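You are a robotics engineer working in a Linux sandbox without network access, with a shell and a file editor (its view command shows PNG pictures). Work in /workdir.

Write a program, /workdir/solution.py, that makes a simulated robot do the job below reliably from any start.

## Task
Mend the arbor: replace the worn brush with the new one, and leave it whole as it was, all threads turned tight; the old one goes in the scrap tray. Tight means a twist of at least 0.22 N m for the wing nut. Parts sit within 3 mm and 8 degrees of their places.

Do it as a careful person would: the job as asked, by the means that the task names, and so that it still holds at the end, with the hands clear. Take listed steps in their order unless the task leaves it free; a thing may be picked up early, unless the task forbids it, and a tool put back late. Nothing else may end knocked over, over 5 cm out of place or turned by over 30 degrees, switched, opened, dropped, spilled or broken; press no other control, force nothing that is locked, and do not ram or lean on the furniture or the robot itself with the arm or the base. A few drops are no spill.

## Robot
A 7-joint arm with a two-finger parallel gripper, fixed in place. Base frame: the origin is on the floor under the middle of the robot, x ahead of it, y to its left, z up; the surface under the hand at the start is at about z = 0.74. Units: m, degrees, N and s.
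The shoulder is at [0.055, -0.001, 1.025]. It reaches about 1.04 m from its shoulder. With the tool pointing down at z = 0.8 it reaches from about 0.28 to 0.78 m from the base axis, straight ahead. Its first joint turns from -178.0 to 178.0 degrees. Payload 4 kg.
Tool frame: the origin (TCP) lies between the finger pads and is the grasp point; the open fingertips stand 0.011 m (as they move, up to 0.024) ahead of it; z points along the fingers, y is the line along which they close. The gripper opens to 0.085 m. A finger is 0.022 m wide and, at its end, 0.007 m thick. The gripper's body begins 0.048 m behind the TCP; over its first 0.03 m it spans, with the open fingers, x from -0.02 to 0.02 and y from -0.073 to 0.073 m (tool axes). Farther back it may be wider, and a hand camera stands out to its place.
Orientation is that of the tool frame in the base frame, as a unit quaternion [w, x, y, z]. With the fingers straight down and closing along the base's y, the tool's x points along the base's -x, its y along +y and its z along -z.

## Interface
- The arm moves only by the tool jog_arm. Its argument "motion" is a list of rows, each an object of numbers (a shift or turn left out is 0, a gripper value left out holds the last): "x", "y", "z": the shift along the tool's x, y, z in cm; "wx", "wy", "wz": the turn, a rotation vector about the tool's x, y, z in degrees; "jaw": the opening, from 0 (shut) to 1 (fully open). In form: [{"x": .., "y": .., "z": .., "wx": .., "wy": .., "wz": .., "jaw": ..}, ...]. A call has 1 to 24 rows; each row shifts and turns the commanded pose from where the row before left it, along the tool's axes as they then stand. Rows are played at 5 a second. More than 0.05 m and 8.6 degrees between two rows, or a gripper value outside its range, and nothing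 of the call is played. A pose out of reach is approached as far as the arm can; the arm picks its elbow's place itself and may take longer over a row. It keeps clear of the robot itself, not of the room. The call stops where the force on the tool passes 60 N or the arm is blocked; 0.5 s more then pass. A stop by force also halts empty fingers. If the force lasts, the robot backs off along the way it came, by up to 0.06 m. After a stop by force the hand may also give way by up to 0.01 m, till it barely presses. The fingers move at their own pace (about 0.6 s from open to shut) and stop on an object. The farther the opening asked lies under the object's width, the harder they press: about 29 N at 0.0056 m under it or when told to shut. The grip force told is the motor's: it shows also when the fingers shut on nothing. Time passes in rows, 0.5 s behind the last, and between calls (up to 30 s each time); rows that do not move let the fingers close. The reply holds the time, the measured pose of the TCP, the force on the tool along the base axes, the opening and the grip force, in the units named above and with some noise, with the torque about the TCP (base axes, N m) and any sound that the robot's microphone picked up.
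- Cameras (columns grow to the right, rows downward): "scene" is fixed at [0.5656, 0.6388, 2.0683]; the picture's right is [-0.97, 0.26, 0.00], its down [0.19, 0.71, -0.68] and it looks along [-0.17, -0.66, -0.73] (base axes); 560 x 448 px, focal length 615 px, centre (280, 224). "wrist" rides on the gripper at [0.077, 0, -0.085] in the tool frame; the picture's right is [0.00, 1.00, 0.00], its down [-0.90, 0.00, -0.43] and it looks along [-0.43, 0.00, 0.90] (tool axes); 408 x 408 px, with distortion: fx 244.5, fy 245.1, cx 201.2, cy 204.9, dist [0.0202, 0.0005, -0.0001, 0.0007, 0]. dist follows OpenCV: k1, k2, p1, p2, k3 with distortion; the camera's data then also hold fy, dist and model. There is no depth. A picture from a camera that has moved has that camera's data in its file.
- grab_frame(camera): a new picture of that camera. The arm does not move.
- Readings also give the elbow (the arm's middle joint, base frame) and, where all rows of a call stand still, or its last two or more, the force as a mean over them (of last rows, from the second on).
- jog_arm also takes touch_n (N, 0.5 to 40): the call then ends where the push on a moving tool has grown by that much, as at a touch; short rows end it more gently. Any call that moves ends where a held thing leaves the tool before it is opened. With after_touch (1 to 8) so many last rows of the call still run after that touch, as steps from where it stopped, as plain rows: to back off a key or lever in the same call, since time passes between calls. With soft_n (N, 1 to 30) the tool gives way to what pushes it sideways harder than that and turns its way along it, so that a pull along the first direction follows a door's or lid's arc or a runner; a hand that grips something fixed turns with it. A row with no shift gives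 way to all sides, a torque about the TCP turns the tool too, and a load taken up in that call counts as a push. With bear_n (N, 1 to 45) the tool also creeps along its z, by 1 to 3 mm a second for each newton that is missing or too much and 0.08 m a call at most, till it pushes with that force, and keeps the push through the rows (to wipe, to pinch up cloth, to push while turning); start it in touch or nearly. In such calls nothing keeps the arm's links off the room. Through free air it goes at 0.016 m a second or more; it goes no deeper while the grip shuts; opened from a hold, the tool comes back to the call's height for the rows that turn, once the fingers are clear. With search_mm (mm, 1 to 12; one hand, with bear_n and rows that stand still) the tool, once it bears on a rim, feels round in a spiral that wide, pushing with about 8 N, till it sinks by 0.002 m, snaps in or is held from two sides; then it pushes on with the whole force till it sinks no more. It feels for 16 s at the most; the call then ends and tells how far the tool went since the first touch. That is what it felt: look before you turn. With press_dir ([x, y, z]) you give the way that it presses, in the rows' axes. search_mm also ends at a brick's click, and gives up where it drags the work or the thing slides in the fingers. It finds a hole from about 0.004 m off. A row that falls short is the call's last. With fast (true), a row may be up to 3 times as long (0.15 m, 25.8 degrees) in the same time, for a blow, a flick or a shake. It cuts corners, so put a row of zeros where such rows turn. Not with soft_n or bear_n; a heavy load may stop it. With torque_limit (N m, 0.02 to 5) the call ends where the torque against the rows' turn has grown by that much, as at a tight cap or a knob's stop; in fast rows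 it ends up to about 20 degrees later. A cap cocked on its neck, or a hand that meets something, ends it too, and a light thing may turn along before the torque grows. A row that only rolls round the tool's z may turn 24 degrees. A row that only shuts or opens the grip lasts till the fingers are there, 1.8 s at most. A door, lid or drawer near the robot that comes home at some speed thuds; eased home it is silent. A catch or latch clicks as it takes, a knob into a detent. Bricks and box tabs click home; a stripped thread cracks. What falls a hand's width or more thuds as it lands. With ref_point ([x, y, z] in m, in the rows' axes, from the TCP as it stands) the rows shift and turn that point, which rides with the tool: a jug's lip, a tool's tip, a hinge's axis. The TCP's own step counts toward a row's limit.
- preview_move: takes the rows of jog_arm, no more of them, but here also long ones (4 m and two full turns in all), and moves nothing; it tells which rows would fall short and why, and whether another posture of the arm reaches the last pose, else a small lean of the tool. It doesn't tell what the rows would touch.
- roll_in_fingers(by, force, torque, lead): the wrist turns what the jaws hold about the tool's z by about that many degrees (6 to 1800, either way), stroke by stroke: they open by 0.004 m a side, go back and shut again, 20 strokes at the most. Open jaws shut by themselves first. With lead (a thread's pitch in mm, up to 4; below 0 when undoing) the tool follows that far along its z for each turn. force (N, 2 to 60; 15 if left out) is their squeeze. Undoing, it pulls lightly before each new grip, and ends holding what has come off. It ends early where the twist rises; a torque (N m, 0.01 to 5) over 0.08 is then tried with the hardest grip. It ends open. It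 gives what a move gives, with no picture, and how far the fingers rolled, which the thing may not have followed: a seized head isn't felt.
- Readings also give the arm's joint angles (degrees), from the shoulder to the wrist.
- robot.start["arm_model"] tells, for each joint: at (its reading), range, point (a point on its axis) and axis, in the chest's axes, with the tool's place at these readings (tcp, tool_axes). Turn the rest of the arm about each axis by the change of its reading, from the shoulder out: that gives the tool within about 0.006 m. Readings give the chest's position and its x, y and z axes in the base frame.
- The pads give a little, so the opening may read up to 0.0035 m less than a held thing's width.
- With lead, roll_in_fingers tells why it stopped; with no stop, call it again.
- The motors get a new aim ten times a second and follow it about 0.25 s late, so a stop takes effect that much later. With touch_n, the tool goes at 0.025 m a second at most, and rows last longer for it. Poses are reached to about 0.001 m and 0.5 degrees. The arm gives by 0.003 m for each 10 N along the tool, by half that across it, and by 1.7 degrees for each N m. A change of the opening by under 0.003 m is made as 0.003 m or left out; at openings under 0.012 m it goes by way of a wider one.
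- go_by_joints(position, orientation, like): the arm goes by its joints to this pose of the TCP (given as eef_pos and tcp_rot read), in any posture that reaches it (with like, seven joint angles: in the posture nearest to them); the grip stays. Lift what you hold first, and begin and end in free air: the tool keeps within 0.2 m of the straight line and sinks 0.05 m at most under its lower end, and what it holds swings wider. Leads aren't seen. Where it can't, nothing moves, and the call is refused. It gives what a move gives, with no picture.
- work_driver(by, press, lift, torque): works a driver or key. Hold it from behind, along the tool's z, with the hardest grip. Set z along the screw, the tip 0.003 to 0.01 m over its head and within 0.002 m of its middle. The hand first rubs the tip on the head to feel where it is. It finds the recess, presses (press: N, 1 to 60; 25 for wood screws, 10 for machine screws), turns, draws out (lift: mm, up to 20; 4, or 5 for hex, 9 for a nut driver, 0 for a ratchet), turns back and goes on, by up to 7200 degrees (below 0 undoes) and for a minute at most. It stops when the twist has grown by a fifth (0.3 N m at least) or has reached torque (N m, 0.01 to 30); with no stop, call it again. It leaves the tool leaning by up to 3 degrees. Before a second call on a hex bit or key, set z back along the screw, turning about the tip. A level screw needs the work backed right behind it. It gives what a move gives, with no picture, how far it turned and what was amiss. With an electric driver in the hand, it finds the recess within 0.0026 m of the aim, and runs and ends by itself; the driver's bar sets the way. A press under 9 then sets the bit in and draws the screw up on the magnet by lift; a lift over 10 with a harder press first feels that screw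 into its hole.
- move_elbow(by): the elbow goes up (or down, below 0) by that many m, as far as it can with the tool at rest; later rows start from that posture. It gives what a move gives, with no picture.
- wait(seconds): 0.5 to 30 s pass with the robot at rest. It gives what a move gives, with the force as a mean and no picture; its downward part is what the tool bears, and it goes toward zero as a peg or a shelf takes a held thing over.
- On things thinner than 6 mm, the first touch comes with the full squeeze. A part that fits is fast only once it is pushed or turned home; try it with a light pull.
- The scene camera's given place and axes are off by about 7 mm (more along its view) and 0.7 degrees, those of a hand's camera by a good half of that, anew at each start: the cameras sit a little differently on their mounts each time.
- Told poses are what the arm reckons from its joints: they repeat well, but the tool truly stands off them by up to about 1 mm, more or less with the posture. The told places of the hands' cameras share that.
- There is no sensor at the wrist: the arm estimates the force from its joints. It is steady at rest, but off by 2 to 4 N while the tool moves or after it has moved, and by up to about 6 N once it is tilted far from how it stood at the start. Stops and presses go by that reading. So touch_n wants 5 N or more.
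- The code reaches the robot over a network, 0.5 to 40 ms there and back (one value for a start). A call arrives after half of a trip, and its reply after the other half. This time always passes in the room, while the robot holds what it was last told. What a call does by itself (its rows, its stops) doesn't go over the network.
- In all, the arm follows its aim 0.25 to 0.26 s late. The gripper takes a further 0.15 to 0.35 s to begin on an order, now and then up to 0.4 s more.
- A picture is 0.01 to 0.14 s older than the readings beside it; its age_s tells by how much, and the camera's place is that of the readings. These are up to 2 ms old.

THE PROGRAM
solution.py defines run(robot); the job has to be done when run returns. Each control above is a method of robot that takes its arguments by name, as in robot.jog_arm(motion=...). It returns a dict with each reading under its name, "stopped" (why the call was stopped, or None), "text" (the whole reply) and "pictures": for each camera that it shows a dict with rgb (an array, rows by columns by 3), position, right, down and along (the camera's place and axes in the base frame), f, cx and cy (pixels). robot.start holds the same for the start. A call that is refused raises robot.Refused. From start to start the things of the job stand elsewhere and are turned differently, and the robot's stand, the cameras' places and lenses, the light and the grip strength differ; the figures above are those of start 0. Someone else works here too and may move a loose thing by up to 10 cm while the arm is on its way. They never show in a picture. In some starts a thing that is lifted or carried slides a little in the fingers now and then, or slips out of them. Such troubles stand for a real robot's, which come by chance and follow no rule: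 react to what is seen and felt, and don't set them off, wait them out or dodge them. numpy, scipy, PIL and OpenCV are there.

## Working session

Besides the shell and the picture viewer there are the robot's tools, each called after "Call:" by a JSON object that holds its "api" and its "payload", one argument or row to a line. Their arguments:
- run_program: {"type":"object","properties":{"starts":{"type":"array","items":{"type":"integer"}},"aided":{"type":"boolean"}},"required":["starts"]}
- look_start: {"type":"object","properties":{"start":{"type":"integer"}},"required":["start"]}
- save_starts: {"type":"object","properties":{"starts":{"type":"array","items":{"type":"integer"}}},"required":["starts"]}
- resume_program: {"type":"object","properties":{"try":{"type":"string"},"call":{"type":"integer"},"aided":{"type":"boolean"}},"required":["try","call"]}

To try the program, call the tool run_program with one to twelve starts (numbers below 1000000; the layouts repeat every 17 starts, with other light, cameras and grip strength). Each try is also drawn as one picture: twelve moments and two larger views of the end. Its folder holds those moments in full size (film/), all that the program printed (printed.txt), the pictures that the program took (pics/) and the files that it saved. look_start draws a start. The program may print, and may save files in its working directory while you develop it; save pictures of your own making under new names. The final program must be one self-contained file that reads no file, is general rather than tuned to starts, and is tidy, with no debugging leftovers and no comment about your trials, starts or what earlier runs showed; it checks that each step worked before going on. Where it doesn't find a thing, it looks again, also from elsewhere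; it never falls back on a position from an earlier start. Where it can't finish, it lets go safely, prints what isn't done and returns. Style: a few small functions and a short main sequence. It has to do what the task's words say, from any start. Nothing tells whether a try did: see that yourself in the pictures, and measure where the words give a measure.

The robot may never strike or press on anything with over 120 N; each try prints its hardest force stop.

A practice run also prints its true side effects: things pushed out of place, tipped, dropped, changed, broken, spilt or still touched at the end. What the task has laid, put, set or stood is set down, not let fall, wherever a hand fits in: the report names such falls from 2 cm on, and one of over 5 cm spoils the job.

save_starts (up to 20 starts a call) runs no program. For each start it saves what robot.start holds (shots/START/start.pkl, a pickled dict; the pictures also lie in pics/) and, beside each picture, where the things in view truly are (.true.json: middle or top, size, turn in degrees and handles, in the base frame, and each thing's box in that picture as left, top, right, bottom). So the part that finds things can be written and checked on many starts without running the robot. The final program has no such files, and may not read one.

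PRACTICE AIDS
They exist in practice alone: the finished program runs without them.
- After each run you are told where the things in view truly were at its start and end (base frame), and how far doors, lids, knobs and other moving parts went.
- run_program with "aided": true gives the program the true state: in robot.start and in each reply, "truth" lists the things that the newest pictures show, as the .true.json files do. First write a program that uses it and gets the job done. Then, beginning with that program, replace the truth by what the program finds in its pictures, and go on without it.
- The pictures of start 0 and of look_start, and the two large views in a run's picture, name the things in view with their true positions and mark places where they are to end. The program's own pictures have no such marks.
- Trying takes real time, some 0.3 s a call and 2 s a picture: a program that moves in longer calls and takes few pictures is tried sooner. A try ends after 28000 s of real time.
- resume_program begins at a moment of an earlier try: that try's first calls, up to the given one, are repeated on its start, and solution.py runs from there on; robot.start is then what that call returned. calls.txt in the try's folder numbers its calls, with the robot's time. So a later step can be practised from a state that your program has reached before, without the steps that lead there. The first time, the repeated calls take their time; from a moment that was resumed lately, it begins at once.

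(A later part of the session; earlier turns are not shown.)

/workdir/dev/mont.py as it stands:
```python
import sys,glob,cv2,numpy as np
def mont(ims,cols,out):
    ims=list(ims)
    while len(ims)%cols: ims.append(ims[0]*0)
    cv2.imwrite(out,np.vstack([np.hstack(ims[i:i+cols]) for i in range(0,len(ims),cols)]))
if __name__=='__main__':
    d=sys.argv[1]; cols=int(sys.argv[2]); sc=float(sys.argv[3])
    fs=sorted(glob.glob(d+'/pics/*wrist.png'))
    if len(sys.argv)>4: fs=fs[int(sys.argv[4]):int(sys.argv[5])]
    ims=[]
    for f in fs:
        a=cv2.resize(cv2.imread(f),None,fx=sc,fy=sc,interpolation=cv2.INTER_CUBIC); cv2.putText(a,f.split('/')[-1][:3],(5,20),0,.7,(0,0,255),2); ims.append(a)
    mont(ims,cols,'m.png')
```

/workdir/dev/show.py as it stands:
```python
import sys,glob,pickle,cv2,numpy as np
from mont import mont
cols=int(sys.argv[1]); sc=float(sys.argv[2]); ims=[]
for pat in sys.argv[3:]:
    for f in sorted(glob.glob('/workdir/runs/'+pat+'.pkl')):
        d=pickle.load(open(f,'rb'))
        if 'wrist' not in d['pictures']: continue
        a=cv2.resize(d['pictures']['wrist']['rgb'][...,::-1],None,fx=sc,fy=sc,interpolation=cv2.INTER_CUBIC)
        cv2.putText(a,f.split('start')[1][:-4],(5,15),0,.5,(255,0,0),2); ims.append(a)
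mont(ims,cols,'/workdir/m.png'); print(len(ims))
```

```bash
cd /workdir; sed -n 278,375p runs/018_start38/log.txt | cut -c1-260; grep -n "search_mm" runs/018_start38/calls.txt | cut -c1-400
```

```text
408.6 approach brass [0.4292, -0.4325, 0.9242] F [0.3, 0.4, 0.2] Tz 0.02 w 0.0711 j7 -20.9   
413.7 approach brass [0.4287, -0.4329, 0.8092] F [0.2, 1.2, 0.1] Tz 0.03 w 0.0711 j7 -19.5 ['touch_n']  
  PIC 48 approach brass
    locate brass brush 1.00 ([0.4283, -0.4332, 0.74], 'err', [-1.7, -0.2, -0.0], 'tilt', 0, 'yaw', -131.0) off [-0.4, -0.4, 0.0]
    height brass brush 0.7392
415.5 straddle brass [0.4286, -0.4332, 0.7863] F [-0.7, 2.0, -0.7] Tz 0.08 w 0.0711 j7 -19.0   
418.7 straddle brass [0.4281, -0.433, 0.7613] F [-0.1, 1.2, -1.0] Tz 0.07 w 0.0711 j7 -18.6 ['touch_n']  
  PIC 49 straddle brass
    locate brass brush 1.05 ([0.4281, -0.4334, 0.74], 'err', [-1.9, -0.4, -0.0], 'tilt', 0, 'yaw', -131.0) off [-0.2, -0.2, 0.0]
421.4 squeeze brass [0.4281, -0.4331, 0.7616] F [-0.4, 1.2, -0.9] Tz 0.08 w 0.0575 j7 -18.5   
423.9 pick brass [0.4283, -0.4326, 0.8064] F [-0.4, 0.8, -2.0] Tz -0.02 w 0.0575 j7 -19.3 ['touch_n']  
425.2 pick brass [0.4287, -0.4329, 0.9247] F [2.0, 1.4, -1.1] Tz -0.02 w 0.0575 j7 -21.2   
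427.1 sight new [0.2526, -0.3571, 0.9548] F [0.2, 1.4, -1.8] Tz 0.1 w 0.0575 j7 6.4   
  PIC 50 sight new
    search new brush 0.65 ([0.2781, -0.401, 0.828], 'err', [-0.9, 0.0, -0.0], 'tilt', 0, 'yaw', 16.0)
429.4 put_on_arbor brass [0.2768, -0.4014, 0.9043] F [0.2, 0.6, -1.0] Tz 0.04 w 0.0575 j7 8.1   
  PIC 51 put_on_arbor brass
    locate brass brush 0.89 ([0.2761, -0.4008, 0.8825], 'err', [-1.9, 0.2, -0.5], 'tilt', 1, 'yaw', -113.0) off [-0.6, 0.6, 0.0]
431.2 put_on_arbor brass [0.2783, -0.4017, 0.8934] F [-0.2, 0.5, -1.3] Tz 0.02 w 0.0575 j7 8.2   
434.4 put_on_arbor brass [0.2782, -0.4012, 0.8727] F [0.2, 0.7, -0.5] Tz 0.04 w 0.0575 j7 8.7 ['touch_n'] stopped in row 14: the force on the tool changed by as much as was asked; the commanded po 
452.2 put_on_arbor brass [0.2768, -0.3997, 0.8578] F [9.9, -1.2, 3.7] Tz 0.08 w 0.0571 j7 10.1 ['bear_n', 'search_mm']  
452.9 put_on_arbor brass [0.2768, -0.3998, 0.8578] F [8.4, 1.8, 8.8] Tz 0.1 w 0.0571 j7 10.1 ['touch_n']  
    rest brass brush -0.004 [-0.6  0.6 21.8]
>> MISHAP the brass brush did not go on the arbor
454.0 set_down brass [0.2711, -0.3995, 0.9218] F [0.0, 1.2, -1.6] Tz 0.05 w 0.0571 j7 8.0   
455.9 set_down brass [0.2521, -0.2487, 0.9234] F [0.2, -0.2, -0.7] Tz -0.07 w 0.0571 j7 -51.8   
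457.5 set_down brass [0.2507, -0.2479, 0.7992] F [1.1, 0.7, -0.9] Tz 0.01 w 0.0571 j7 -38.9   
459.4 set_down brass [0.2503, -0.2479, 0.7678] F [-1.2, 0.8, 0.6] Tz 0.1 w 0.0571 j7 -35.9 ['touch_n']  
461.5 set_down brass [0.2506, -0.2478, 0.7601] F [-1.3, 1.1, 0.2] Tz 0.08 w 0.0571 j7 -34.7 ['touch_n'] stopped in row 8: the force on the tool changed by as much as was asked; the commanded pos 
462.6 release brass [0.2507, -0.2478, 0.7601] F [-0.3, 1.9, -0.5] Tz 0.06 w 0.0707 j7 -35.3   
463.5 release brass [0.2503, -0.2477, 0.8107] F [0.8, 1.9, -1.0] Tz 0.09 w 0.0707 j7 -39.5   
  PIC 52 release brass
    locate brass brush 1.06 ([0.2488, -0.2488, 0.74], 'err', [-1.2, 0.2, -0.0], 'tilt', 0, 'yaw', -168.0) off [-8.4, 0.3, 0.0]
466.0 let_go brass [0.2521, -0.249, 0.925] F [0.1, 0.7, -1.4] Tz -0.12 w 0.0707 j7 -51.3   
468.1 sight brass [0.2395, -0.2333, 0.9552] F [0.5, 1.2, 0.0] Tz -0.01 w 0.0707 j7 3.7   
  PIC 53 sight brass
    search brass brush 0.96 ([0.2492, -0.2486, 0.74], 'err', [-0.8, 0.4, -0.0], 'tilt', 0, 'yaw', -168.0)
471.6 approach brass [0.2443, -0.2486, 0.9245] F [1.2, 1.3, -0.2] Tz 0.06 w 0.0707 j7 -51.5   
476.9 approach brass [0.2421, -0.2479, 0.81] F [-1.3, 0.8, 0.1] Tz 0.11 w 0.0707 j7 -38.3 ['touch_n']  
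  PIC 54 approach brass
    locate brass brush 1.06 ([0.249, -0.2488, 0.74], 'err', [-1.0, 0.2, -0.0], 'tilt', 0, 'yaw', -168.0) off [-0.2, -0.2, 0.0]
    height brass brush 0.7394
478.9 straddle brass [0.242, -0.2474, 0.7868] F [1.2, 1.9, 0.3] Tz 0.08 w 0.0707 j7 -35.6   
482.0 straddle brass [0.2416, -0.2476, 0.7615] F [0.8, 0.2, -0.7] Tz 0.1 w 0.0707 j7 -33.0 ['touch_n']  
  PIC 55 straddle brass
    locate brass brush 1.03 ([0.2473, -0.2477, 0.74], 'err', [-1.7, 0.3, -0.0], 'tilt', 0, 'yaw', -168.0) off [-1.7, 1.1, 0.0]
484.7 squeeze brass [0.242, -0.2478, 0.7616] F [0.5, -0.1, -0.6] Tz 0.1 w 0.0568 j7 -33.0   
487.2 pick brass [0.2425, -0.2478, 0.8073] F [0.7, 1.9, -1.4] Tz -0.07 w 0.0568 j7 -37.6 ['touch_n']  
488.7 pick brass [0.2443, -0.2486, 0.9255] F [-0.3, -0.2, -1.5] Tz -0.05 w 0.0568 j7 -51.0   
490.6 sight new [0.2492, -0.3582, 0.954] F [-0.6, 1.0, -1.9] Tz 0.03 w 0.0568 j7 9.3   
  PIC 56 sight new
    search new brush 0.66 ([0.2769, -0.4009, 0.828], 'err', [-1.1, 0.1, -0.0], 'tilt', 0, 'yaw', 33.0)
492.9 put_on_arbor brass [0.271, -0.4011, 0.9031] F [0.4, 2.1, -1.2] Tz 0.05 w 0.0568 j7 10.9   
  PIC 57 put_on_arbor brass
    locate brass brush 0.85 ([0.2709, -0.4015, 0.8813], 'err', [0.9, -2.5, 4.3], 'tilt', 1, 'yaw', -117.0) off [0.2, -0.6, 0.0]
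494.7 put_on_arbor brass [0.2705, -0.3998, 0.8935] F [0.7, 2.0, 2.3] Tz 0.11 w 0.0568 j7 11.2   
495.8 put_on_arbor brass [0.2706, -0.3999, 0.8935] F [0.3, 1.2, 0.1] Tz 0.01 w 0.0568 j7 11.1 ['touch_n'] stopped in row 3: the force on the tool changed by as much as was asked; the commanded pos 
512.9 put_on_arbor brass [0.2715, -0.3986, 0.8936] F [-1.1, 4.0, 6.8] Tz 0.13 w 0.0568 j7 11.2 ['bear_n', 'search_mm']  
514.1 put_on_arbor brass [0.272, -0.3994, 0.8933] F [-0.2, 1.5, -0.1] Tz 0.01 w 0.0568 j7 11.0 ['touch_n'] stopped in row 3: the force on the tool changed by as much as was asked; the commanded pos 
    rest brass brush 0.0317 [ 0.6  0.1 21.6]
>> MISHAP the brass brush did not go on the arbor
515.1 set_down brass [0.2706, -0.3996, 0.925] F [-0.3, 0.6, -2.3] Tz -0.06 w 0.0568 j7 10.5   
516.8 set_down brass [0.1114, -0.4808, 0.9243] F [0.3, 0.3, -0.5] Tz 0.01 w 0.0568 j7 5.3   
518.3 set_down brass [0.1115, -0.4802, 0.8007] F [-0.6, 0.9, -0.9] Tz 0.0 w 0.0568 j7 10.4   
520.2 set_down brass [0.1112, -0.4801, 0.77] F [-0.4, 0.0, -0.8] Tz 0.08 w 0.0568 j7 11.8 ['touch_n']  
521.9 set_down brass [0.1118, -0.4801, 0.7655] F [0.1, -0.1, -1.0] Tz 0.1 w 0.0568 j7 11.9 ['touch_n'] stopped in row 6: the force on the tool changed by as much as was asked; the commanded pos 
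523.1 release brass [0.1118, -0.4802, 0.7656] F [0.0, -0.1, -0.4] Tz 0.1 w 0.0711 j7 11.9   
524.0 release brass [0.112, -0.4803, 0.8107] F [0.1, 0.3, 0.0] Tz -0.08 w 0.0711 j7 9.9   
  PIC 58 release brass
    locate brass brush 1.06 ([0.1111, -0.4779, 0.74], 'err', [-1.9, 0.1, -0.0], 'tilt', 0, 'yaw', -150.0) off [-2.1, 3.2, 0.0]
526.5 let_go brass [0.1113, -0.4808, 0.9259] F [0.7, 0.9, -0.6] Tz -0.02 w 0.0711 j7 5.1   
527.5 sight brass [0.1064, -0.4308, 0.9558] F [-0.1, 0.0, -1.1] Tz 0.02 w 0.0711 j7 12.1   
  PIC 59 sight brass
    search brass brush 0.99 ([0.1115, -0.4777, 0.74], 'err', [-1.5, 0.3, -0.0], 'tilt', 0, 'yaw', -150.0)
531.0 approach brass [0.1097, -0.4774, 0.925] F [-0.1, 0.0, -1.3] Tz 0.04 w 0.0711 j7 66.8   
536.2 approach brass [0.1098, -0.4771, 0.8102] F [0.8, 0.8, 1.0] Tz 0.06 w 0.0711 j7 68.9 ['touch_n']  
  PIC 60 approach brass
    locate brass brush 1.01 ([0.1107, -0.4777, 0.74], 'err', [-2.3, 0.3, -0.0], 'tilt', 0, 'yaw', -150.0) off [-0.8, 0.0, 0.0]
    height brass brush 0.7417
538.0 straddle brass [0.1091, -0.4774, 0.7869] F [0.8, 0.3, -0.4] Tz 0.09 w 0.0711 j7 69.4   
541.2 straddle brass [0.1096, -0.477, 0.7618] F [0.5, 0.7, -1.3] Tz -0.01 w 0.0711 j7 69.8 ['touch_n']  
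  PIC 61 straddle brass
    locate brass brush 1.01 ([0.1106, -0.4776, 0.74], 'err', [-2.4, 0.4, -0.0], 'tilt', 0, 'yaw', -150.0) off [-0.1, 0.1, 0.0]
543.9 squeeze brass [0.1095, -0.4774, 0.7624] F [0.3, 0.6, -1.3] Tz -0.01 w 0.0571 j7 69.8   
546.4 pick brass [0.1088, -0.4769, 0.807] F [-0.2, 0.7, -0.6] Tz -0.01 w 0.0571 j7 68.8 ['touch_n']  
547.9 pick brass [0.109, -0.4776, 0.926] F [-0.3, 1.2, -2.4] Tz 0.04 w 0.0571 j7 66.5   
549.8 sight new [0.2518, -0.3576, 0.9553] F [-0.5, -0.1, -1.5] Tz 0.1 w 0.0571 j7 7.7   
  PIC 62 sight new
    search new brush 0.65 ([0.2772, -0.401, 0.828], 'err', [-0.8, 0.0, -0.0], 'tilt', 0, 'yaw', 33.0)
552.2 put_on_arbor brass [0.2762, -0.4018, 0.9052] F [-0.1, 1.0, 0.0] Tz 0.08 w 0.0571 j7 10.0   
  PIC 63 put_on_arbor brass
    locate brass brush 0.86 ([0.2768, -0.4045, 0.8834], 'err', [-1.2, -0.5, 0.4], 'tilt', 0, 'yaw', 173.0) off [0.6, -2.7, 0.0]
554.0 put_on_arbor brass [0.2758, -0.3991, 0.894] F [0.7, 1.8, -1.3] Tz 0.09 w 0.0571 j7 10.2   
557.3 put_on_arbor brass [0.2761, -0.399, 0.8744] F [1.2, 0.0, 0.3] Tz 0.05 w 0.0571 j7 10.8 ['touch_n'] stopped in row 14: the force on the tool changed by as much as was asked; the commanded po 
561.5 put_on_arbor brass [0.2765, -0.3996, 0.8622] F [1.4, 1.6, 0.6] Tz 0.02 w 0.0571 j7 11.3 ['bear_n', 'search_mm'] stopped in row 2: it sank and bears again, or is held from two sides; the commanded pose i 
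562.7 put_on_arbor brass [0.2765, -0.3996, 0.8622] F [1.0, 0.7, -0.1] Tz 0.02 w 0.0571 j7 11.3 ['touch_n'] stopped in row 4: the force on the tool changed by as much as was asked; the commanded pos 
    rest brass brush 0.0006 [ 2.8  0.7 21.6]
563.9 release brass [0.2765, -0.3996, 0.8622] F [1.2, 0.4, -0.5] Tz 0.01 w 0.0711 j7 11.3   
```

```bash
cd /workdir; grep -B2 -A2 "search_mm" runs/01[578]_*/log.txt | cut -c1-330 | sed 's/runs\///; s/log.txt//'; sed -n 1,5p runs/018_start38/calls.txt | cut -c1-300; grep -n "bear" runs/018_start38/calls.txt | cut -c1-600
```

```text
015_start13/-367.5 put_on_arbor brass [0.5433, 0.0181, 0.8937] F [2.2, -1.1, 0.6] Tz 0.1 w 0.0568 j7 -13.1   
015_start13/-370.9 put_on_arbor brass [0.5433, 0.0172, 0.8731] F [2.2, -0.8, 1.2] Tz 0.04 w 0.0568 j7 -14.2 ['touch_n'] stopped in row 15: the force on the tool changed by as much as was asked; the commanded po 
015_start13/:376.5 put_on_arbor brass [0.5425, 0.0181, 0.8608] F [2.1, -1.5, 1.6] Tz 0.06 w 0.0568 j7 -15.5 ['bear_n', 'search_mm'] stopped in row 2: it sank and bears again, or is held from two sides; the commanded pose i 
015_start13/-377.9 put_on_arbor brass [0.5424, 0.018, 0.8608] F [1.7, -1.1, 1.5] Tz 0.05 w 0.0568 j7 -15.4 ['touch_n'] stopped in row 3: the force on the tool changed by as much as was asked; the commanded pos 
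015_start13/-    rest brass brush -0.001 [ 0.  -0.3 21.8]
--
015_start2/-332.4 put_on_arbor new [0.2, -0.3643, 0.8928] F [-2.9, 0.5, -0.1] Tz -0.01 w 0.058 j7 6.8   
015_start2/-335.6 put_on_arbor new [0.2004, -0.3653, 0.8733] F [-2.3, 0.3, 1.2] Tz 0.02 w 0.058 j7 7.4 ['touch_n'] stopped in row 13: the force on the tool changed by as much as was asked; the commanded po 
015_start2/:340.9 put_on_arbor new [0.1996, -0.3649, 0.8491] F [0.5, 0.2, 2.1] Tz 0.25 w 0.0576 j7 8.3 ['bear_n', 'search_mm'] stopped in row 2: it sank and bears again, or is held from two sides; the commanded pose i 
015_start2/-342.1 put_on_arbor new [0.1996, -0.3647, 0.8491] F [0.3, 1.8, 1.7] Tz 0.28 w 0.0576 j7 8.3 ['touch_n'] stopped in row 3: the force on the tool changed by as much as was asked; the commanded pos 
015_start2/-    rest new brush -0.0002 [-0.3 -0.1 21.3]
--
015_start2/-372.2 put_on_arbor brass [0.2002, -0.3651, 0.8933] F [-0.5, 0.7, 0.5] Tz 0.1 w 0.058 j7 10.0   
015_start2/-375.3 put_on_arbor brass [0.2001, -0.3649, 0.8724] F [-2.0, 0.0, 2.9] Tz 0.19 w 0.058 j7 11.0 ['touch_n'] stopped in row 13: the force on the tool changed by as much as was asked; the commanded po 
015_start2/:380.2 put_on_arbor brass [0.1994, -0.3639, 0.8601] F [-1.9, 0.7, 2.8] Tz 0.11 w 0.058 j7 12.6 ['bear_n', 'search_mm'] stopped in row 2: it sank and bears again, or is held from two sides; the commanded pose i 
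015_start2/-381.5 put_on_arbor brass [0.1993, -0.364, 0.8601] F [-1.8, 0.6, 0.5] Tz 0.09 w 0.058 j7 12.6 ['touch_n'] stopped in row 3: the force on the tool changed by as much as was asked; the commanded pos 
015_start2/-    rest brass brush -0.0017 [-1.1 -0.2 21.8]
--
015_start2/-410.9 put_on_arbor clamp [0.2004, -0.3662, 0.8972] F [-1.4, 1.2, 0.5] Tz 0.17 w 0.0312 j7 10.1   
015_start2/-412.7 put_on_arbor clamp [0.201, -0.3669, 0.8922] F [-1.8, 0.8, 0.5] Tz 0.1 w 0.0312 j7 10.3 ['touch_n'] stopped in row 6: the force on the tool changed by as much as was asked; the commanded pos 
015_start2/:417.7 put_on_arbor clamp [0.2005, -0.3642, 0.8761] F [-0.7, 0.2, 1.1] Tz -0.06 w 0.0312 j7 10.8 ['bear_n', 'search_mm'] stopped in row 2: it sank and bears again, or is held from two sides; the commanded pose i 
015_start2/-418.9 put_on_arbor clamp [0.2005, -0.3642, 0.8761] F [-0.5, 0.2, 1.1] Tz -0.06 w 0.0312 j7 10.8 ['touch_n'] stopped in row 3: the force on the tool changed by as much as was asked; the commanded pos 
015_start2/-    rest clamp washer -0.0008 [-1.3 -0.3 24.9]
--
015_start4/-324.1 put_on_arbor new [0.2765, -0.3991, 0.8932] F [1.3, -1.1, 0.3] Tz 0.24 w 0.0576 j7 -0.9   
015_start4/-327.4 put_on_arbor new [0.2772, -0.3993, 0.8734] F [1.5, -0.9, 1.3] Tz 0.26 w 0.0576 j7 -0.9 ['touch_n'] stopped in row 14: the force on the tool changed by as much as was asked; the commanded po 
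015_start4/:331.6 put_on_arbor new [0.2782, -0.3996, 0.8493] F [0.5, 1.2, 0.1] Tz 0.13 w 0.0576 j7 -0.7 ['bear_n', 'search_mm'] stopped in row 2: it sank and bears again, or is held from two sides; the commanded pose i 
015_start4/-332.8 put_on_arbor new [0.2781, -0.3998, 0.8492] F [-0.5, 0.8, 0.2] Tz 0.11 w 0.0576 j7 -0.7 ['touch_n'] stopped in row 3: the force on the tool changed by as much as was asked; the commanded pos 
015_start4/-    rest new brush -0.0001 [ 1.4 -0.7 21.3]
--
015_start4/-362.0 put_on_arbor brass [0.2773, -0.4008, 0.8939] F [0.4, -0.7, 0.1] Tz 0.14 w 0.0576 j7 -2.0   
015_start4/-365.1 put_on_arbor brass [0.2777, -0.4009, 0.8736] F [1.9, 0.3, 3.1] Tz 0.26 w 0.0576 j7 -2.1 ['touch_n'] stopped in row 13: the force on the tool changed by as much as was asked; the commanded po 
015_start4/:371.2 put_on_arbor brass [0.2785, -0.4001, 0.8616] F [0.1, -0.3, 0.8] Tz 0.22 w 0.0576 j7 -2.1 ['bear_n', 'search_mm'] stopped in row 2: it sank and bears again, or is held from two sides; the commanded pose i 
015_start4/-372.4 put_on_arbor brass [0.2785, -0.4002, 0.8616] F [0.5, -0.5, 0.7] Tz 0.21 w 0.0576 j7 -2.1 ['touch_n'] stopped in row 3: the force on the tool changed by as much as was asked; the commanded pos 
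015_start4/-    rest brass brush -0.0002 [ 0.3 -0.7 21.8]
--
015_start9/-343.0 put_on_arbor new [0.415, -0.5314, 0.8942] F [0.3, -0.1, -0.4] Tz 0.03 w 0.0568 j7 4.7   
015_start9/-344.9 put_on_arbor new [0.4143, -0.531, 0.8893] F [0.1, -0.4, 0.3] Tz 0.01 w 0.0568 j7 4.8 ['touch_n'] stopped in row 7: the force on the tool changed by as much as was asked; the commanded pos 
015_start9/:348.8 put_on_arbor new [0.4143, -0.533, 0.873] F [0.1, -2.1, -0.3] Tz 0.02 w 0.0568 j7 5.1 ['bear_n', 'search_mm'] stopped in row 2: it sank and bears again, or is held from two sides; the commanded pose i 
015_start9/-352.5 put_on_arbor new [0.4144, -0.5332, 0.8495] F [-0.2, -0.8, 0.7] Tz -0.01 w 0.0568 j7 5.3 ['touch_n'] stopped in row 15: the force on the tool changed by as much as was asked; the commanded po 
015_start9/-    rest new brush 0.0002 [-0.   0.7 21.3]
--
015_start9/-382.8 put_on_arbor brass [0.4155, -0.5351, 0.894] F [0.0, -1.4, -0.5] Tz -0.05 w 0.0575 j7 5.1   
015_start9/-386.3 put_on_arbor brass [0.4154, -0.5348, 0.8732] F [0.2, -0.8, -1.8] Tz 0.02 w 0.0575 j7 5.2 ['touch_n'] stopped in row 15: the force on the tool changed by as much as was asked; the commanded po 
015_start9/:393.1 put_on_arbor brass [0.4144, -0.534, 0.8621] F [0.6, -0.8, 0.1] Tz 0.04 w 0.0575 j7 5.1 ['bear_n', 'search_mm'] stopped in row 2: it sank and bears again, or is held from two sides; the commanded pose i 
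015_start9/-394.7 put_on_arbor brass [0.4143, -0.5339, 0.8621] F [0.7, -0.6, 0.1] Tz 0.13 w 0.0575 j7 5.1 ['touch_n'] stopped in row 4: the force on the tool changed by as much as was asked; the commanded pos 
015_start9/-    rest brass brush 0.0003 [-1.2  0.5 21.8]
--
017_start10/-361.4 put_on_arbor new [0.482, -0.398, 0.8934] F [-0.3, -0.2, -1.9] Tz 0.02 w 0.0568 j7 3.8   
017_start10/-364.8 put_on_arbor new [0.4819, -0.398, 0.8729] F [1.0, -1.2, -1.9] Tz -0.11 w 0.0568 j7 4.0 ['touch_n'] stopped in row 14: the force on the tool changed by as much as was asked; the commanded po 
017_start10/:368.0 put_on_arbor new [0.4822, -0.3985, 0.8491] F [0.3, -0.1, -1.2] Tz 0.03 w 0.0568 j7 4.5 ['bear_n', 'search_mm'] stopped in row 2: it sank and bears again, or is held from two sides; the commanded pose i 
017_start10/-369.4 put_on_arbor new [0.4823, -0.3985, 0.8491] F [0.1, 0.1, -0.9] Tz 0.02 w 0.0568 j7 4.6 ['touch_n'] stopped in row 4: the force on the tool changed by as much as was asked; the commanded pos 
017_start10/-    rest new brush 0.0001 [ 0.  1. 21.]
--
017_start10/-405.5 put_on_arbor brass [0.4833, -0.3994, 0.8937] F [0.2, 0.2, -1.0] Tz -0.02 w 0.0576 j7 5.6   
017_start10/-408.9 put_on_arbor brass [0.4837, -0.3993, 0.8737] F [1.3, 0.6, -1.1] Tz -0.01 w 0.0576 j7 5.8 ['touch_n'] stopped in row 14: the force on the tool changed by as much as was asked; the commanded po 
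017_start10/:416.4 put_on_arbor brass [0.4816, -0.3982, 0.8616] F [-1.1, 1.2, -0.2] Tz 0.01 w 0.0572 j7 5.9 ['bear_n', 'search_mm'] stopped in row 2: it sank and bears again, or is held from two sides; the commanded pose i 
017_start10/-417.8 put_on_arbor brass [0.4817, -0.3984, 0.8613] F [-0.3, -0.1, -1.5] Tz 0.0 w 0.0572 j7 5.9 ['touch_n'] stopped in row 3: the force on the tool changed by as much as was asked; the commanded pos 
017_start10/-    rest brass brush -0.0006 [-1.7  1.1 21.9]
--
017_start11/-412.0 put_on_arbor brass [0.4398, -0.4243, 0.8942] F [-2.1, -1.3, -0.2] Tz -0.02 w 0.0576 j7 8.3   
017_start11/-415.4 put_on_arbor brass [0.44, -0.4249, 0.8742] F [-0.4, -1.0, 1.1] Tz -0.05 w 0.0576 j7 8.5 ['touch_n'] stopped in row 14: the force on the tool changed by as much as was asked; the commanded po 
017_start11/:419.8 put_on_arbor brass [0.4388, -0.4248, 0.8623] F [0.4, -1.5, 2.2] Tz -0.12 w 0.0576 j7 8.8 ['bear_n', 'search_mm'] stopped in row 2: it sank and bears again, or is held from two sides; the commanded pose i 
017_start11/-421.2 put_on_arbor brass [0.4388, -0.4248, 0.8623] F [0.1, -1.4, 1.3] Tz -0.12 w 0.0576 j7 8.8 ['touch_n'] stopped in row 4: the force on the tool changed by as much as was asked; the commanded pos 
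017_start11/-    rest brass brush 0.0006 [ 0.2  0.6 21.7]
--
017_start11/-496.3 put_on_arbor wing [0.4402, -0.4254, 0.8984] F [-2.6, -0.6, -1.2] Tz -0.01 w 0.0161 j7 90.0   
017_start11/-498.1 put_on_arbor wing [0.4404, -0.4254, 0.8938] F [-1.9, -0.3, 0.0] Tz -0.04 w 0.0161 j7 89.9 ['touch_n'] stopped in row 6: the force on the tool changed by as much as was asked; the commanded pos 
017_start11/:505.8 put_on_arbor wing [0.4395, -0.4241, 0.8909] F [0.2, -1.3, -1.4] Tz 0.03 w 0.0161 j7 90.1 ['bear_n', 'search_mm'] stopped in row 2: it sank and bears again, or is held from two sides; the commanded pose i 
017_start11/-507.1 put_on_arbor wing [0.4395, -0.4241, 0.8909] F [-0.1, -1.0, -0.8] Tz 0.02 w 0.0161 j7 90.1 ['touch_n'] stopped in row 3: the force on the tool changed by as much as was asked; the commanded pos 
017_start11/-    rest wing nut -0.0001 [-0.8 -0.1 26. ]
--
017_start17/-495.1 put_on_arbor wing [0.4009, -0.5094, 0.8981] F [-0.9, -1.1, -0.6] Tz 0.03 w 0.016 j7 86.1   
017_start17/-496.7 put_on_arbor wing [0.401, -0.5095, 0.8939] F [-1.4, -1.1, 0.7] Tz 0.07 w 0.016 j7 86.1 ['touch_n'] stopped in row 5: the force on the tool changed by as much as was asked; the commanded pos 
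017_start17/:502.5 put_on_arbor wing [0.4005, -0.5091, 0.8916] F [-2.1, -0.6, 1.5] Tz 0.08 w 0.016 j7 85.9 ['bear_n', 'search_mm'] stopped in row 2: it sank and bears again, or is held from two sides; the commanded pose i 
017_start17/-504.0 put_on_arbor wing [0.4005, -0.5091, 0.8915] F [-1.8, -0.8, 0.8] Tz 0.08 w 0.016 j7 85.9 ['touch_n'] stopped in row 4: the force on the tool changed by as much as was asked; the commanded pos 
017_start17/-    rest wing nut 0.0008 [ 0.4 -0.9 25.7]
--
017_start18/-502.7 put_on_arbor wing [0.4004, -0.5297, 0.8992] F [0.6, 0.0, 0.6] Tz 0.07 w 0.016 j7 84.5   
017_start18/-504.5 put_on_arbor wing [0.4003, -0.5295, 0.8946] F [0.3, -0.4, 1.3] Tz 0.11 w 0.016 j7 84.5 ['touch_n'] stopped in row 7: the force on the tool changed by as much as was asked; the commanded pos 
017_start18/:512.4 put_on_arbor wing [0.3997, -0.5303, 0.8912] F [1.2, -0.6, 2.1] Tz 0.22 w 0.016 j7 84.8 ['bear_n', 'search_mm'] stopped in row 2: it sank and bears again, or is held from two sides; the commanded pose i 
017_start18/-513.9 put_on_arbor wing [0.3997, -0.5303, 0.8912] F [1.2, -0.6, 2.1] Tz 0.23 w 0.016 j7 84.9 ['touch_n'] stopped in row 3: the force on the tool changed by as much as was asked; the commanded pos 
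017_start18/-    rest wing nut -0.0007 [-0.4 -0.3 26.9]
--
017_start20/-368.9 put_on_arbor new [0.2611, -0.4469, 0.8937] F [1.5, 0.2, -0.3] Tz 0.15 w 0.0575 j7 8.0   
017_start20/-372.4 put_on_arbor new [0.2612, -0.4469, 0.8723] F [2.3, 0.2, -1.5] Tz 0.02 w 0.0575 j7 8.4 ['touch_n'] stopped in row 15: the force on the tool changed by as much as was asked; the commanded po 
017_start20/:390.9 put_on_arbor new [0.2617, -0.4468, 0.8483] F [-3.1, -5.3, 5.0] Tz 0.1 w 0.0571 j7 8.7 ['bear_n', 'search_mm']  
017_start20/-392.1 put_on_arbor new [0.2615, -0.4467, 0.8483] F [0.7, -0.4, -0.7] Tz 0.03 w 0.0571 j7 8.8 ['touch_n'] stopped in row 3: the force on the tool changed by as much as was asked; the commanded pos 
017_start20/-    rest new brush -0.0015 [-1.3  0.8 21.8]
--
017_start23/-360.8 put_on_arbor new [0.5712, -0.03, 0.8932] F [0.9, -0.1, -0.4] Tz 0.13 w 0.0581 j7 1.6   
017_start23/-364.0 put_on_arbor new [0.5714, -0.0299, 0.8736] F [2.1, 0.3, 1.0] Tz 0.03 w 0.0581 j7 1.7 ['touch_n'] stopped in row 14: the force on the tool changed by as much as was asked; the commanded po 
017_start23/:367.3 put_on_arbor new [0.5715, -0.0299, 0.8497] F [1.0, 0.3, 0.2] Tz 0.05 w 0.0581 j7 1.6 ['bear_n', 'search_mm'] stopped in row 2: it sank and bears again, or is held from two sides; the commanded pose i 
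017_start23/-368.6 put_on_arbor new [0.5715, -0.0299, 0.8497] F [-0.1, 0.6, 0.6] Tz 0.05 w 0.0581 j7 1.6 ['touch_n'] stopped in row 4: the force on the tool changed by as much as was asked; the commanded pos 
017_start23/-    rest new brush 0.0002 [ 0.6 -0.3 21.5]
--
017_start23/-402.8 put_on_arbor brass [0.5723, -0.0298, 0.8937] F [0.6, 0.2, -0.1] Tz 0.11 w 0.0581 j7 0.1   
017_start23/-406.0 put_on_arbor brass [0.5726, -0.0298, 0.8729] F [0.8, 0.9, -0.7] Tz 0.01 w 0.0581 j7 0.1 ['touch_n'] stopped in row 14: the force on the tool changed by as much as was asked; the commanded po 
017_start23/:412.9 put_on_arbor brass [0.5713, -0.03, 0.8613] F [1.1, 0.4, -0.1] Tz 0.07 w 0.0581 j7 0.4 ['bear_n', 'search_mm'] stopped in row 2: it sank and bears again, or is held from two sides; the commanded pose i 
017_start23/-414.1 put_on_arbor brass [0.5713, -0.03, 0.8613] F [1.0, -0.4, 0.6] Tz 0.09 w 0.0581 j7 0.4 ['touch_n'] stopped in row 3: the force on the tool changed by as much as was asked; the commanded pos 
017_start23/-    rest brass brush -0.0003 [-0.8 -0.2 21.6]
--
017_start26/-370.6 put_on_arbor new [0.4153, -0.5362, 0.8926] F [0.6, 0.5, -1.0] Tz 0.06 w 0.0576 j7 2.8   
017_start26/-373.8 put_on_arbor new [0.4153, -0.5367, 0.8731] F [-0.7, 1.1, 1.1] Tz 0.13 w 0.0576 j7 2.9 ['touch_n'] stopped in row 14: the force on the tool changed by as much as was asked; the commanded po 
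017_start26/:379.8 put_on_arbor new [0.4163, -0.5356, 0.8492] F [-0.9, 0.8, -0.4] Tz 0.02 w 0.0576 j7 2.9 ['bear_n', 'search_mm'] stopped in row 2: it sank and bears again, or is held from two sides; the commanded pose i 
017_start26/-381.3 put_on_arbor new [0.4163, -0.5356, 0.8492] F [-0.2, 1.3, 0.2] Tz -0.02 w 0.0576 j7 2.9 ['touch_n'] stopped in row 4: the force on the tool changed by as much as was asked; the commanded pos 
017_start26/-    rest new brush 0.0 [-1.   0.5 21.2]
--
017_start26/-417.4 put_on_arbor brass [0.4135, -0.5333, 0.8933] F [-0.6, -0.2, 0.2] Tz 0.06 w 0.0576 j7 4.2   
017_start26/-420.8 put_on_arbor brass [0.4142, -0.5341, 0.875] F [-0.5, -0.5, -0.3] Tz -0.01 w 0.0576 j7 4.4 ['touch_n'] stopped in row 14: the force on the tool changed by as much as was asked; the commanded po 
017_start26/:427.1 put_on_arbor brass [0.4151, -0.5349, 0.8629] F [0.1, -0.3, -0.9] Tz 0.0 w 0.0576 j7 4.4 ['bear_n', 'search_mm'] stopped in row 2: it sank and bears again, or is held from two sides; the commanded pose i 
< truncated lines 112-122 >
...e on the tool changed by as much as was asked; the commanded po 
017_start8/:419.7 put_on_arbor brass [0.4346, -0.4062, 0.8608] F [1.4, 1.1, -0.8] Tz -0.12 w 0.0571 j7 2.8 ['bear_n', 'search_mm'] stopped in row 2: it sank and bears again, or is held from two sides; the commanded pose i 
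017_start8/-421.1 put_on_arbor brass [0.4346, -0.4062, 0.8608] F [1.7, 1.4, -0.5] Tz -0.09 w 0.0571 j7 2.8 ['touch_n'] stopped in row 3: the force on the tool changed by as much as was asked; the commanded pos 
017_start8/-    rest brass brush -0.0008 [ 0.   0.  21.6]
--
017_start8/-503.2 put_on_arbor wing [0.4358, -0.407, 0.8976] F [1.2, -0.5, -1.2] Tz -0.18 w 0.0161 j7 79.7   
017_start8/-504.9 put_on_arbor wing [0.436, -0.4075, 0.8943] F [0.7, 0.2, -0.5] Tz -0.24 w 0.0161 j7 79.5 ['touch_n'] stopped in row 6: the force on the tool changed by as much as was asked; the commanded pos 
017_start8/:513.5 put_on_arbor wing [0.4342, -0.4068, 0.8913] F [1.0, -0.1, -0.5] Tz -0.03 w 0.0161 j7 79.9 ['bear_n', 'search_mm'] stopped in row 2: it sank and bears again, or is held from two sides; the commanded pose i 
017_start8/-514.8 put_on_arbor wing [0.4342, -0.4067, 0.8913] F [0.8, -0.1, -0.9] Tz -0.06 w 0.0161 j7 79.9 ['touch_n'] stopped in row 3: the force on the tool changed by as much as was asked; the commanded pos 
017_start8/-    rest wing nut -0.0 [-0.2 -0.1 26.3]
--
018_start34/-355.2 put_on_arbor new [0.4002, -0.5092, 0.8926] F [1.5, 1.7, 1.4] Tz 0.13 w 0.058 j7 4.6   
018_start34/-358.4 put_on_arbor new [0.4008, -0.5095, 0.8737] F [0.4, -0.2, 1.8] Tz 0.01 w 0.058 j7 4.7 ['touch_n'] stopped in row 14: the force on the tool changed by as much as was asked; the commanded po 
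018_start34/:363.2 put_on_arbor new [0.4008, -0.5104, 0.8499] F [1.3, 0.1, 1.6] Tz 0.08 w 0.058 j7 4.7 ['bear_n', 'search_mm'] stopped in row 2: it sank and bears again, or is held from two sides; the commanded pose i 
018_start34/-364.5 put_on_arbor new [0.4009, -0.5106, 0.8498] F [1.3, 0.3, 1.8] Tz 0.07 w 0.058 j7 4.7 ['touch_n'] stopped in row 4: the force on the tool changed by as much as was asked; the commanded pos 
018_start34/-    rest new brush 0.0013 [ 1.3  0.4 20.5]
--
018_start34/-400.5 put_on_arbor brass [0.4014, -0.5109, 0.8933] F [1.2, 1.5, 0.1] Tz 0.09 w 0.0576 j7 3.0   
018_start34/-403.7 put_on_arbor brass [0.4014, -0.5106, 0.8733] F [-0.1, 1.2, 1.0] Tz 0.1 w 0.0576 j7 3.1 ['touch_n'] stopped in row 13: the force on the tool changed by as much as was asked; the commanded po 
018_start34/:411.3 put_on_arbor brass [0.4004, -0.5101, 0.8609] F [1.2, 0.4, 0.6] Tz 0.02 w 0.0572 j7 3.2 ['bear_n', 'search_mm'] stopped in row 2: it sank and bears again, or is held from two sides; the commanded pose i 
018_start34/-413.0 put_on_arbor brass [0.4008, -0.5101, 0.8609] F [1.1, 0.3, 0.8] Tz -0.01 w 0.0572 j7 3.2 ['touch_n'] stopped in row 3: the force on the tool changed by as much as was asked; the commanded pos 
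018_start34/-    rest brass brush -0.001 [-0.2 -0.  21.9]
--
018_start35/-404.2 put_on_arbor brass [0.3994, -0.53, 0.8931] F [0.5, 0.3, 2.7] Tz 0.11 w 0.0576 j7 4.0   
018_start35/-407.5 put_on_arbor brass [0.3996, -0.5304, 0.8727] F [-0.8, -1.4, 1.1] Tz 0.21 w 0.0576 j7 4.1 ['touch_n'] stopped in row 14: the force on the tool changed by as much as was asked; the commanded po 
018_start35/:414.3 put_on_arbor brass [0.3986, -0.5294, 0.8611] F [0.0, 0.6, 1.0] Tz 0.03 w 0.0571 j7 4.7 ['bear_n', 'search_mm'] stopped in row 2: it sank and bears again, or is held from two sides; the commanded pose i 
018_start35/-415.5 put_on_arbor brass [0.3985, -0.5293, 0.8611] F [-0.7, 1.6, 7.2] Tz 0.03 w 0.0571 j7 4.7 ['touch_n']  
018_start35/-    rest brass brush -0.0005 [-0.2  0.3 21.6]
--
018_start36/-437.8 put_on_arbor brass [0.2008, -0.3657, 0.8937] F [-0.8, 0.7, -1.2] Tz -0.12 w 0.0576 j7 11.6   
018_start36/-440.9 put_on_arbor brass [0.2011, -0.3653, 0.8739] F [-1.2, -0.7, -0.2] Tz 0.02 w 0.0576 j7 12.6 ['touch_n'] stopped in row 13: the force on the tool changed by as much as was asked; the commanded po 
018_start36/:446.2 put_on_arbor brass [0.2, -0.3655, 0.8618] F [-0.2, 0.6, 0.2] Tz 0.1 w 0.0576 j7 14.3 ['bear_n', 'search_mm'] stopped in row 2: it sank and bears again, or is held from two sides; the commanded pose i 
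018_start36/-447.4 put_on_arbor brass [0.2001, -0.3656, 0.8618] F [-0.8, 0.5, 0.2] Tz 0.13 w 0.0576 j7 14.2 ['touch_n'] stopped in row 3: the force on the tool changed by as much as was asked; the commanded pos 
018_start36/-    rest brass brush -0.0004 [-1.1  0.8 22.2]
--
018_start38/-431.2 put_on_arbor brass [0.2783, -0.4017, 0.8934] F [-0.2, 0.5, -1.3] Tz 0.02 w 0.0575 j7 8.2   
018_start38/-434.4 put_on_arbor brass [0.2782, -0.4012, 0.8727] F [0.2, 0.7, -0.5] Tz 0.04 w 0.0575 j7 8.7 ['touch_n'] stopped in row 14: the force on the tool changed by as much as was asked; the commanded po 
018_start38/:452.2 put_on_arbor brass [0.2768, -0.3997, 0.8578] F [9.9, -1.2, 3.7] Tz 0.08 w 0.0571 j7 10.1 ['bear_n', 'search_mm']  
018_start38/-452.9 put_on_arbor brass [0.2768, -0.3998, 0.8578] F [8.4, 1.8, 8.8] Tz 0.1 w 0.0571 j7 10.1 ['touch_n']  
018_start38/-    rest brass brush -0.004 [-0.6  0.6 21.8]
--
018_start38/-494.7 put_on_arbor brass [0.2705, -0.3998, 0.8935] F [0.7, 2.0, 2.3] Tz 0.11 w 0.0568 j7 11.2   
018_start38/-495.8 put_on_arbor brass [0.2706, -0.3999, 0.8935] F [0.3, 1.2, 0.1] Tz 0.01 w 0.0568 j7 11.1 ['touch_n'] stopped in row 3: the force on the tool changed by as much as was asked; the commanded pos 
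018_start38/:512.9 put_on_arbor brass [0.2715, -0.3986, 0.8936] F [-1.1, 4.0, 6.8] Tz 0.13 w 0.0568 j7 11.2 ['bear_n', 'search_mm']  
018_start38/-514.1 put_on_arbor brass [0.272, -0.3994, 0.8933] F [-0.2, 1.5, -0.1] Tz 0.01 w 0.0568 j7 11.0 ['touch_n'] stopped in row 3: the force on the tool changed by as much as was asked; the commanded pos 
018_start38/-    rest brass brush 0.0317 [ 0.6  0.1 21.6]
--
018_start38/-554.0 put_on_arbor brass [0.2758, -0.3991, 0.894] F [0.7, 1.8, -1.3] Tz 0.09 w 0.0571 j7 10.2   
018_start38/-557.3 put_on_arbor brass [0.2761, -0.399, 0.8744] F [1.2, 0.0, 0.3] Tz 0.05 w 0.0571 j7 10.8 ['touch_n'] stopped in row 14: the force on the tool changed by as much as was asked; the commanded po 
018_start38/:561.5 put_on_arbor brass [0.2765, -0.3996, 0.8622] F [1.4, 1.6, 0.6] Tz 0.02 w 0.0571 j7 11.3 ['bear_n', 'search_mm'] stopped in row 2: it sank and bears again, or is held from two sides; the commanded pose i 
018_start38/-562.7 put_on_arbor brass [0.2765, -0.3996, 0.8622] F [1.0, 0.7, -0.1] Tz 0.02 w 0.0571 j7 11.3 ['touch_n'] stopped in row 4: the force on the tool changed by as much as was asked; the commanded pos 
018_start38/-    rest brass brush 0.0006 [ 2.8  0.7 21.6]
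--
018_start38/-638.7 put_on_arbor wing [0.2776, -0.4003, 0.8993] F [0.5, 0.2, -0.5] Tz 0.06 w 0.016 j7 88.6   
018_start38/-640.4 put_on_arbor wing [0.2773, -0.3995, 0.8946] F [0.8, 0.9, -0.1] Tz 0.02 w 0.016 j7 88.5 ['touch_n'] stopped in row 6: the force on the tool changed by as much as was asked; the commanded pos 
018_start38/:648.9 put_on_arbor wing [0.2777, -0.4012, 0.8914] F [0.9, 0.7, 0.0] Tz 0.03 w 0.016 j7 88.9 ['bear_n', 'search_mm'] stopped in row 2: it sank and bears again, or is held from two sides; the commanded pose i 
018_start38/-650.2 put_on_arbor wing [0.2777, -0.4012, 0.8914] F [0.9, 0.7, -0.6] Tz 0.01 w 0.016 j7 88.9 ['touch_n'] stopped in row 3: the force on the tool changed by as much as was asked; the commanded pos 
018_start38/-    rest wing nut -0.0006 [-0.6  0.9 27. ]
--
018_start40/-500.7 put_on_arbor wing [0.5734, -0.0298, 0.8968] F [-1.5, -0.6, -0.6] Tz -0.12 w 0.0159 j7 73.7   
018_start40/-502.2 put_on_arbor wing [0.5732, -0.0297, 0.8945] F [-2.3, -1.5, 1.1] Tz -0.03 w 0.0159 j7 73.7 ['touch_n'] stopped in row 5: the force on the tool changed by as much as was asked; the commanded pos 
018_start40/:512.6 put_on_arbor wing [0.5717, -0.0288, 0.8915] F [-1.4, -1.9, -0.9] Tz -0.03 w 0.0159 j7 73.8 ['bear_n', 'search_mm'] stopped in row 2: it sank and bears again, or is held from two sides; the commanded pose i 
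018_start40/-513.9 put_on_arbor wing [0.5717, -0.0288, 0.8915] F [-1.9, -1.8, -0.1] Tz -0.02 w 0.0159 j7 73.8 ['touch_n'] stopped in row 4: the force on the tool changed by as much as was asked; the commanded pos 
018_start40/-    rest wing nut 0.0011 [ 0.6 -0.4 25.4]
--
018_start41/-419.9 put_on_arbor brass [0.379, -0.4981, 0.8929] F [-0.6, -0.6, -1.6] Tz -0.02 w 0.058 j7 -0.3   
018_start41/-423.0 put_on_arbor brass [0.3789, -0.4982, 0.8736] F [-0.6, -0.3, 0.3] Tz -0.09 w 0.058 j7 -0.2 ['touch_n'] stopped in row 13: the force on the tool changed by as much as was asked; the commanded po 
018_start41/:426.0 put_on_arbor brass [0.379, -0.4984, 0.8618] F [-0.9, 0.7, 1.2] Tz 0.0 w 0.058 j7 0.2 ['bear_n', 'search_mm'] stopped in row 2: it sank and bears again, or is held from two sides; the commanded pose i 
018_start41/-427.5 put_on_arbor brass [0.3791, -0.4983, 0.8618] F [-1.0, 0.7, 1.2] Tz -0.03 w 0.058 j7 0.3 ['touch_n'] stopped in row 4: the force on the tool changed by as much as was asked; the commanded pos 
018_start41/-    rest brass brush 0.0005 [-0.1 -0.2 21.3]
--
018_start41/-462.6 put_on_arbor clamp [0.3796, -0.4991, 0.8969] F [-0.3, 0.8, -1.5] Tz -0.1 w 0.0316 j7 2.1   
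018_start41/-464.5 put_on_arbor clamp [0.38, -0.4986, 0.8917] F [-0.7, 0.8, -0.7] Tz 0.07 w 0.0316 j7 2.1 ['touch_n'] stopped in row 6: the force on the tool changed by as much as was asked; the commanded pos 
018_start41/:467.3 put_on_arbor clamp [0.3792, -0.4985, 0.8759] F [-1.0, 0.5, -0.8] Tz 0.09 w 0.0316 j7 2.2 ['bear_n', 'search_mm'] stopped in row 2: it sank and bears again, or is held from two sides; the commanded pose i 
018_start41/-468.6 put_on_arbor clamp [0.3792, -0.4984, 0.8759] F [-0.9, 0.6, -0.2] Tz 0.13 w 0.0316 j7 2.2 ['touch_n'] stopped in row 3: the force on the tool changed by as much as was asked; the commanded pos 
018_start41/-    rest clamp washer -0.0011 [-1.4  0.  25. ]
--
018_start41/-504.5 put_on_arbor wing [0.3802, -0.4977, 0.8983] F [-1.4, 1.2, -1.8] Tz 0.1 w 0.016 j7 82.3   
018_start41/-506.2 put_on_arbor wing [0.3802, -0.4977, 0.8948] F [-1.0, 2.3, -1.0] Tz -0.02 w 0.016 j7 82.3 ['touch_n'] stopped in row 6: the force on the tool changed by as much as was asked; the commanded pos 
018_start41/:514.7 put_on_arbor wing [0.379, -0.4989, 0.8918] F [-1.5, 2.5, -1.2] Tz -0.01 w 0.016 j7 82.3 ['bear_n', 'search_mm'] stopped in row 2: it sank and bears again, or is held from two sides; the commanded pose i 
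018_start41/-516.2 put_on_arbor wing [0.379, -0.4989, 0.8918] F [-1.3, 2.3, -0.8] Tz -0.01 w 0.016 j7 82.3 ['touch_n'] stopped in row 4: the force on the tool changed by as much as was asked; the commanded pos 
018_start41/-    rest wing nut 0.0002 [-0.9 -0.2 26.6]
--
018_start42/-363.5 put_on_arbor new [0.4346, -0.4071, 0.8926] F [-0.7, -1.9, 0.4] Tz 0.01 w 0.0571 j7 9.9   
018_start42/-366.6 put_on_arbor new [0.4348, -0.4071, 0.8729] F [-1.2, 1.0, 1.7] Tz 0.05 w 0.0571 j7 10.3 ['touch_n'] stopped in row 13: the force on the tool changed by as much as was asked; the commanded po 
018_start42/:372.6 put_on_arbor new [0.4356, -0.4067, 0.8491] F [0.1, -1.0, 0.6] Tz 0.01 w 0.0571 j7 11.0 ['bear_n', 'search_mm'] stopped in row 2: it sank and bears again, or is held from two sides; the commanded pose i 
018_start42/-373.9 put_on_arbor new [0.4355, -0.4066, 0.8491] F [-1.1, 0.0, 1.0] Tz 0.01 w 0.0571 j7 10.9 ['touch_n'] stopped in row 3: the force on the tool changed by as much as was asked; the commanded pos 
018_start42/-    rest new brush -0.0004 [-1.4  0.6 21.5]
--
018_start44/-380.4 put_on_arbor new [0.4791, -0.3953, 0.8947] F [-2.0, -0.8, 3.0] Tz -0.23 w 0.057 j7 4.8   
018_start44/-381.6 put_on_arbor new [0.4791, -0.395, 0.8947] F [-1.5, -0.3, 1.7] Tz -0.15 w 0.057 j7 4.9 ['touch_n'] stopped in row 3: the force on the tool changed by as much as was asked; the commanded pos 
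018_start44/:390.2 put_on_arbor new [0.4813, -0.3984, 0.8549] F [-0.5, 0.0, 2.5] Tz -0.18 w 0.057 j7 5.5 ['bear_n', 'search_mm'] stopped in row 2: it sank and bears again, or is held from two sides; the commanded pose i 
018_start44/-391.6 put_on_arbor new [0.4813, -0.3985, 0.8548] F [-1.2, -0.1, 2.7] Tz -0.18 w 0.057 j7 5.5 ['touch_n'] stopped in row 4: the force on the tool changed by as much as was asked; the commanded pos 
018_start44/-    rest new brush 0.0053 [ 4.3  0.8 21.5]
--
018_start44/-432.2 put_on_arbor new [0.4814, -0.3982, 0.8938] F [-1.2, -0.4, 0.5] Tz -0.21 w 0.0573 j7 5.8   
018_start44/-435.4 put_on_arbor new [0.4818, -0.3987, 0.8732] F [-0.9, 0.3, 1.8] Tz 0.0 w 0.0573 j7 6.0 ['touch_n'] stopped in row 14: the force on the tool changed by as much as was asked; the commanded po 
018_start44/:439.2 put_on_arbor new [0.4819, -0.3983, 0.8494] F [-1.2, -0.9, 2.4] Tz -0.21 w 0.0573 j7 6.3 ['bear_n', 'search_mm'] stopped in row 2: it sank and bears again, or is held from two sides; the commanded pose i 
018_start44/-440.6 put_on_arbor new [0.482, -0.3983, 0.8493] F [-1.7, -1.3, 2.8] Tz -0.17 w 0.0573 j7 6.3 ['touch_n'] stopped in row 4: the force on the tool changed by as much as was asked; the commanded pos 
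018_start44/-    rest new brush -0.0001 [-0.3  0.5 21.4]
--
018_start44/-478.7 put_on_arbor brass [0.4832, -0.3987, 0.8943] F [-2.8, -1.1, 0.6] Tz -0.17 w 0.0576 j7 7.4   
018_start44/-482.0 put_on_arbor brass [0.4831, -0.3991, 0.8733] F [-2.0, 1.5, 1.1] Tz -0.23 w 0.0576 j7 7.7 ['touch_n'] stopped in row 14: the force on the tool changed by as much as was asked; the commanded po 
018_start44/:490.6 put_on_arbor brass [0.4817, -0.3986, 0.8612] F [-2.1, -0.3, 0.4] Tz -0.13 w 0.0576 j7 8.3 ['bear_n', 'search_mm'] stopped in row 2: it sank and bears again, or is held from two sides; the commanded pose i 
018_start44/-491.9 put_on_arbor brass [0.4817, -0.3985, 0.8612] F [-1.8, -0.6, 0.1] Tz -0.12 w 0.0576 j7 8.3 ['touch_n'] stopped in row 3: the force on the tool changed by as much as was asked; the commanded pos 
018_start44/-    rest brass brush -0.0007 [-1.1  0.9 21.9]
--
018_start45/-510.3 put_on_arbor wing [0.4391, -0.4255, 0.8987] F [-1.5, -1.5, -0.1] Tz -0.09 w 0.0161 j7 81.6   
018_start45/-512.1 put_on_arbor wing [0.4393, -0.4257, 0.895] F [-1.2, -1.5, -0.3] Tz 0.09 w 0.0161 j7 81.6 ['touch_n'] stopped in row 6: the force on the tool changed by as much as was asked; the commanded pos 
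018_start45/:520.8 put_on_arbor wing [0.4404, -0.4244, 0.8919] F [-0.8, -0.1, -1.5] Tz 0.12 w 0.0161 j7 81.1 ['bear_n', 'search_mm'] stopped in row 2: it sank and bears again, or is held from two sides; the commanded pose i 
018_start45/-522.3 put_on_arbor wing [0.4404, -0.4244, 0.8919] F [-0.9, -0.1, -1.4] Tz 0.12 w 0.0161 j7 81.1 ['touch_n'] stopped in row 4: the force on the tool changed by as much as was asked; the commanded pos 
018_start45/-    rest wing nut 0.0009 [ 0.8  0.2 26. ]
1 1.4 s jog_arm
2 2.3 s jog_arm
3 9.8 s go_by_joints
4 11.1 s jog_arm
5 12.2 s wait
```

```bash
cd /workdir/dev; python3 show.py 4 1.2 '018_start36/f009*' '018_start36/f010*' '018_start36/f011*' '018_start36/f013*'; grep -h "row's line" -r ../runs/01[0-4]*/printed.txt | head -2 | cut -c1-400
```

```text
4
170.8 [0.5715, -0.0294, 0.8965] e [-0.6  0.6 -0. ] [-0.   0.1 -0. ] yaw -157.2 F [0.6, 0.6, 0.8] Tz 0.0 w 0.0387 26.5 el [ 0.33 -0.22  1.26] -14.6 stopped in row 9: the force on the tool changed by as much as was asked; the commanded pose now lies on the row's line, as far along as the tool got 
168.5 [0.2622, -0.4828, 0.7639] e [0.2 0.2 0. ] [-0.1  0.1  0.1] yaw 68.5 F [-1.8, -0.9, 0.7] Tz -0.06 w 0.0 23.5 el [ 0.31 -0.24  1.26] -9.0 stopped in row 7: the force on the tool changed by as much as was asked; the commanded pose now lies on the row's line, as far along as the tool got 
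```

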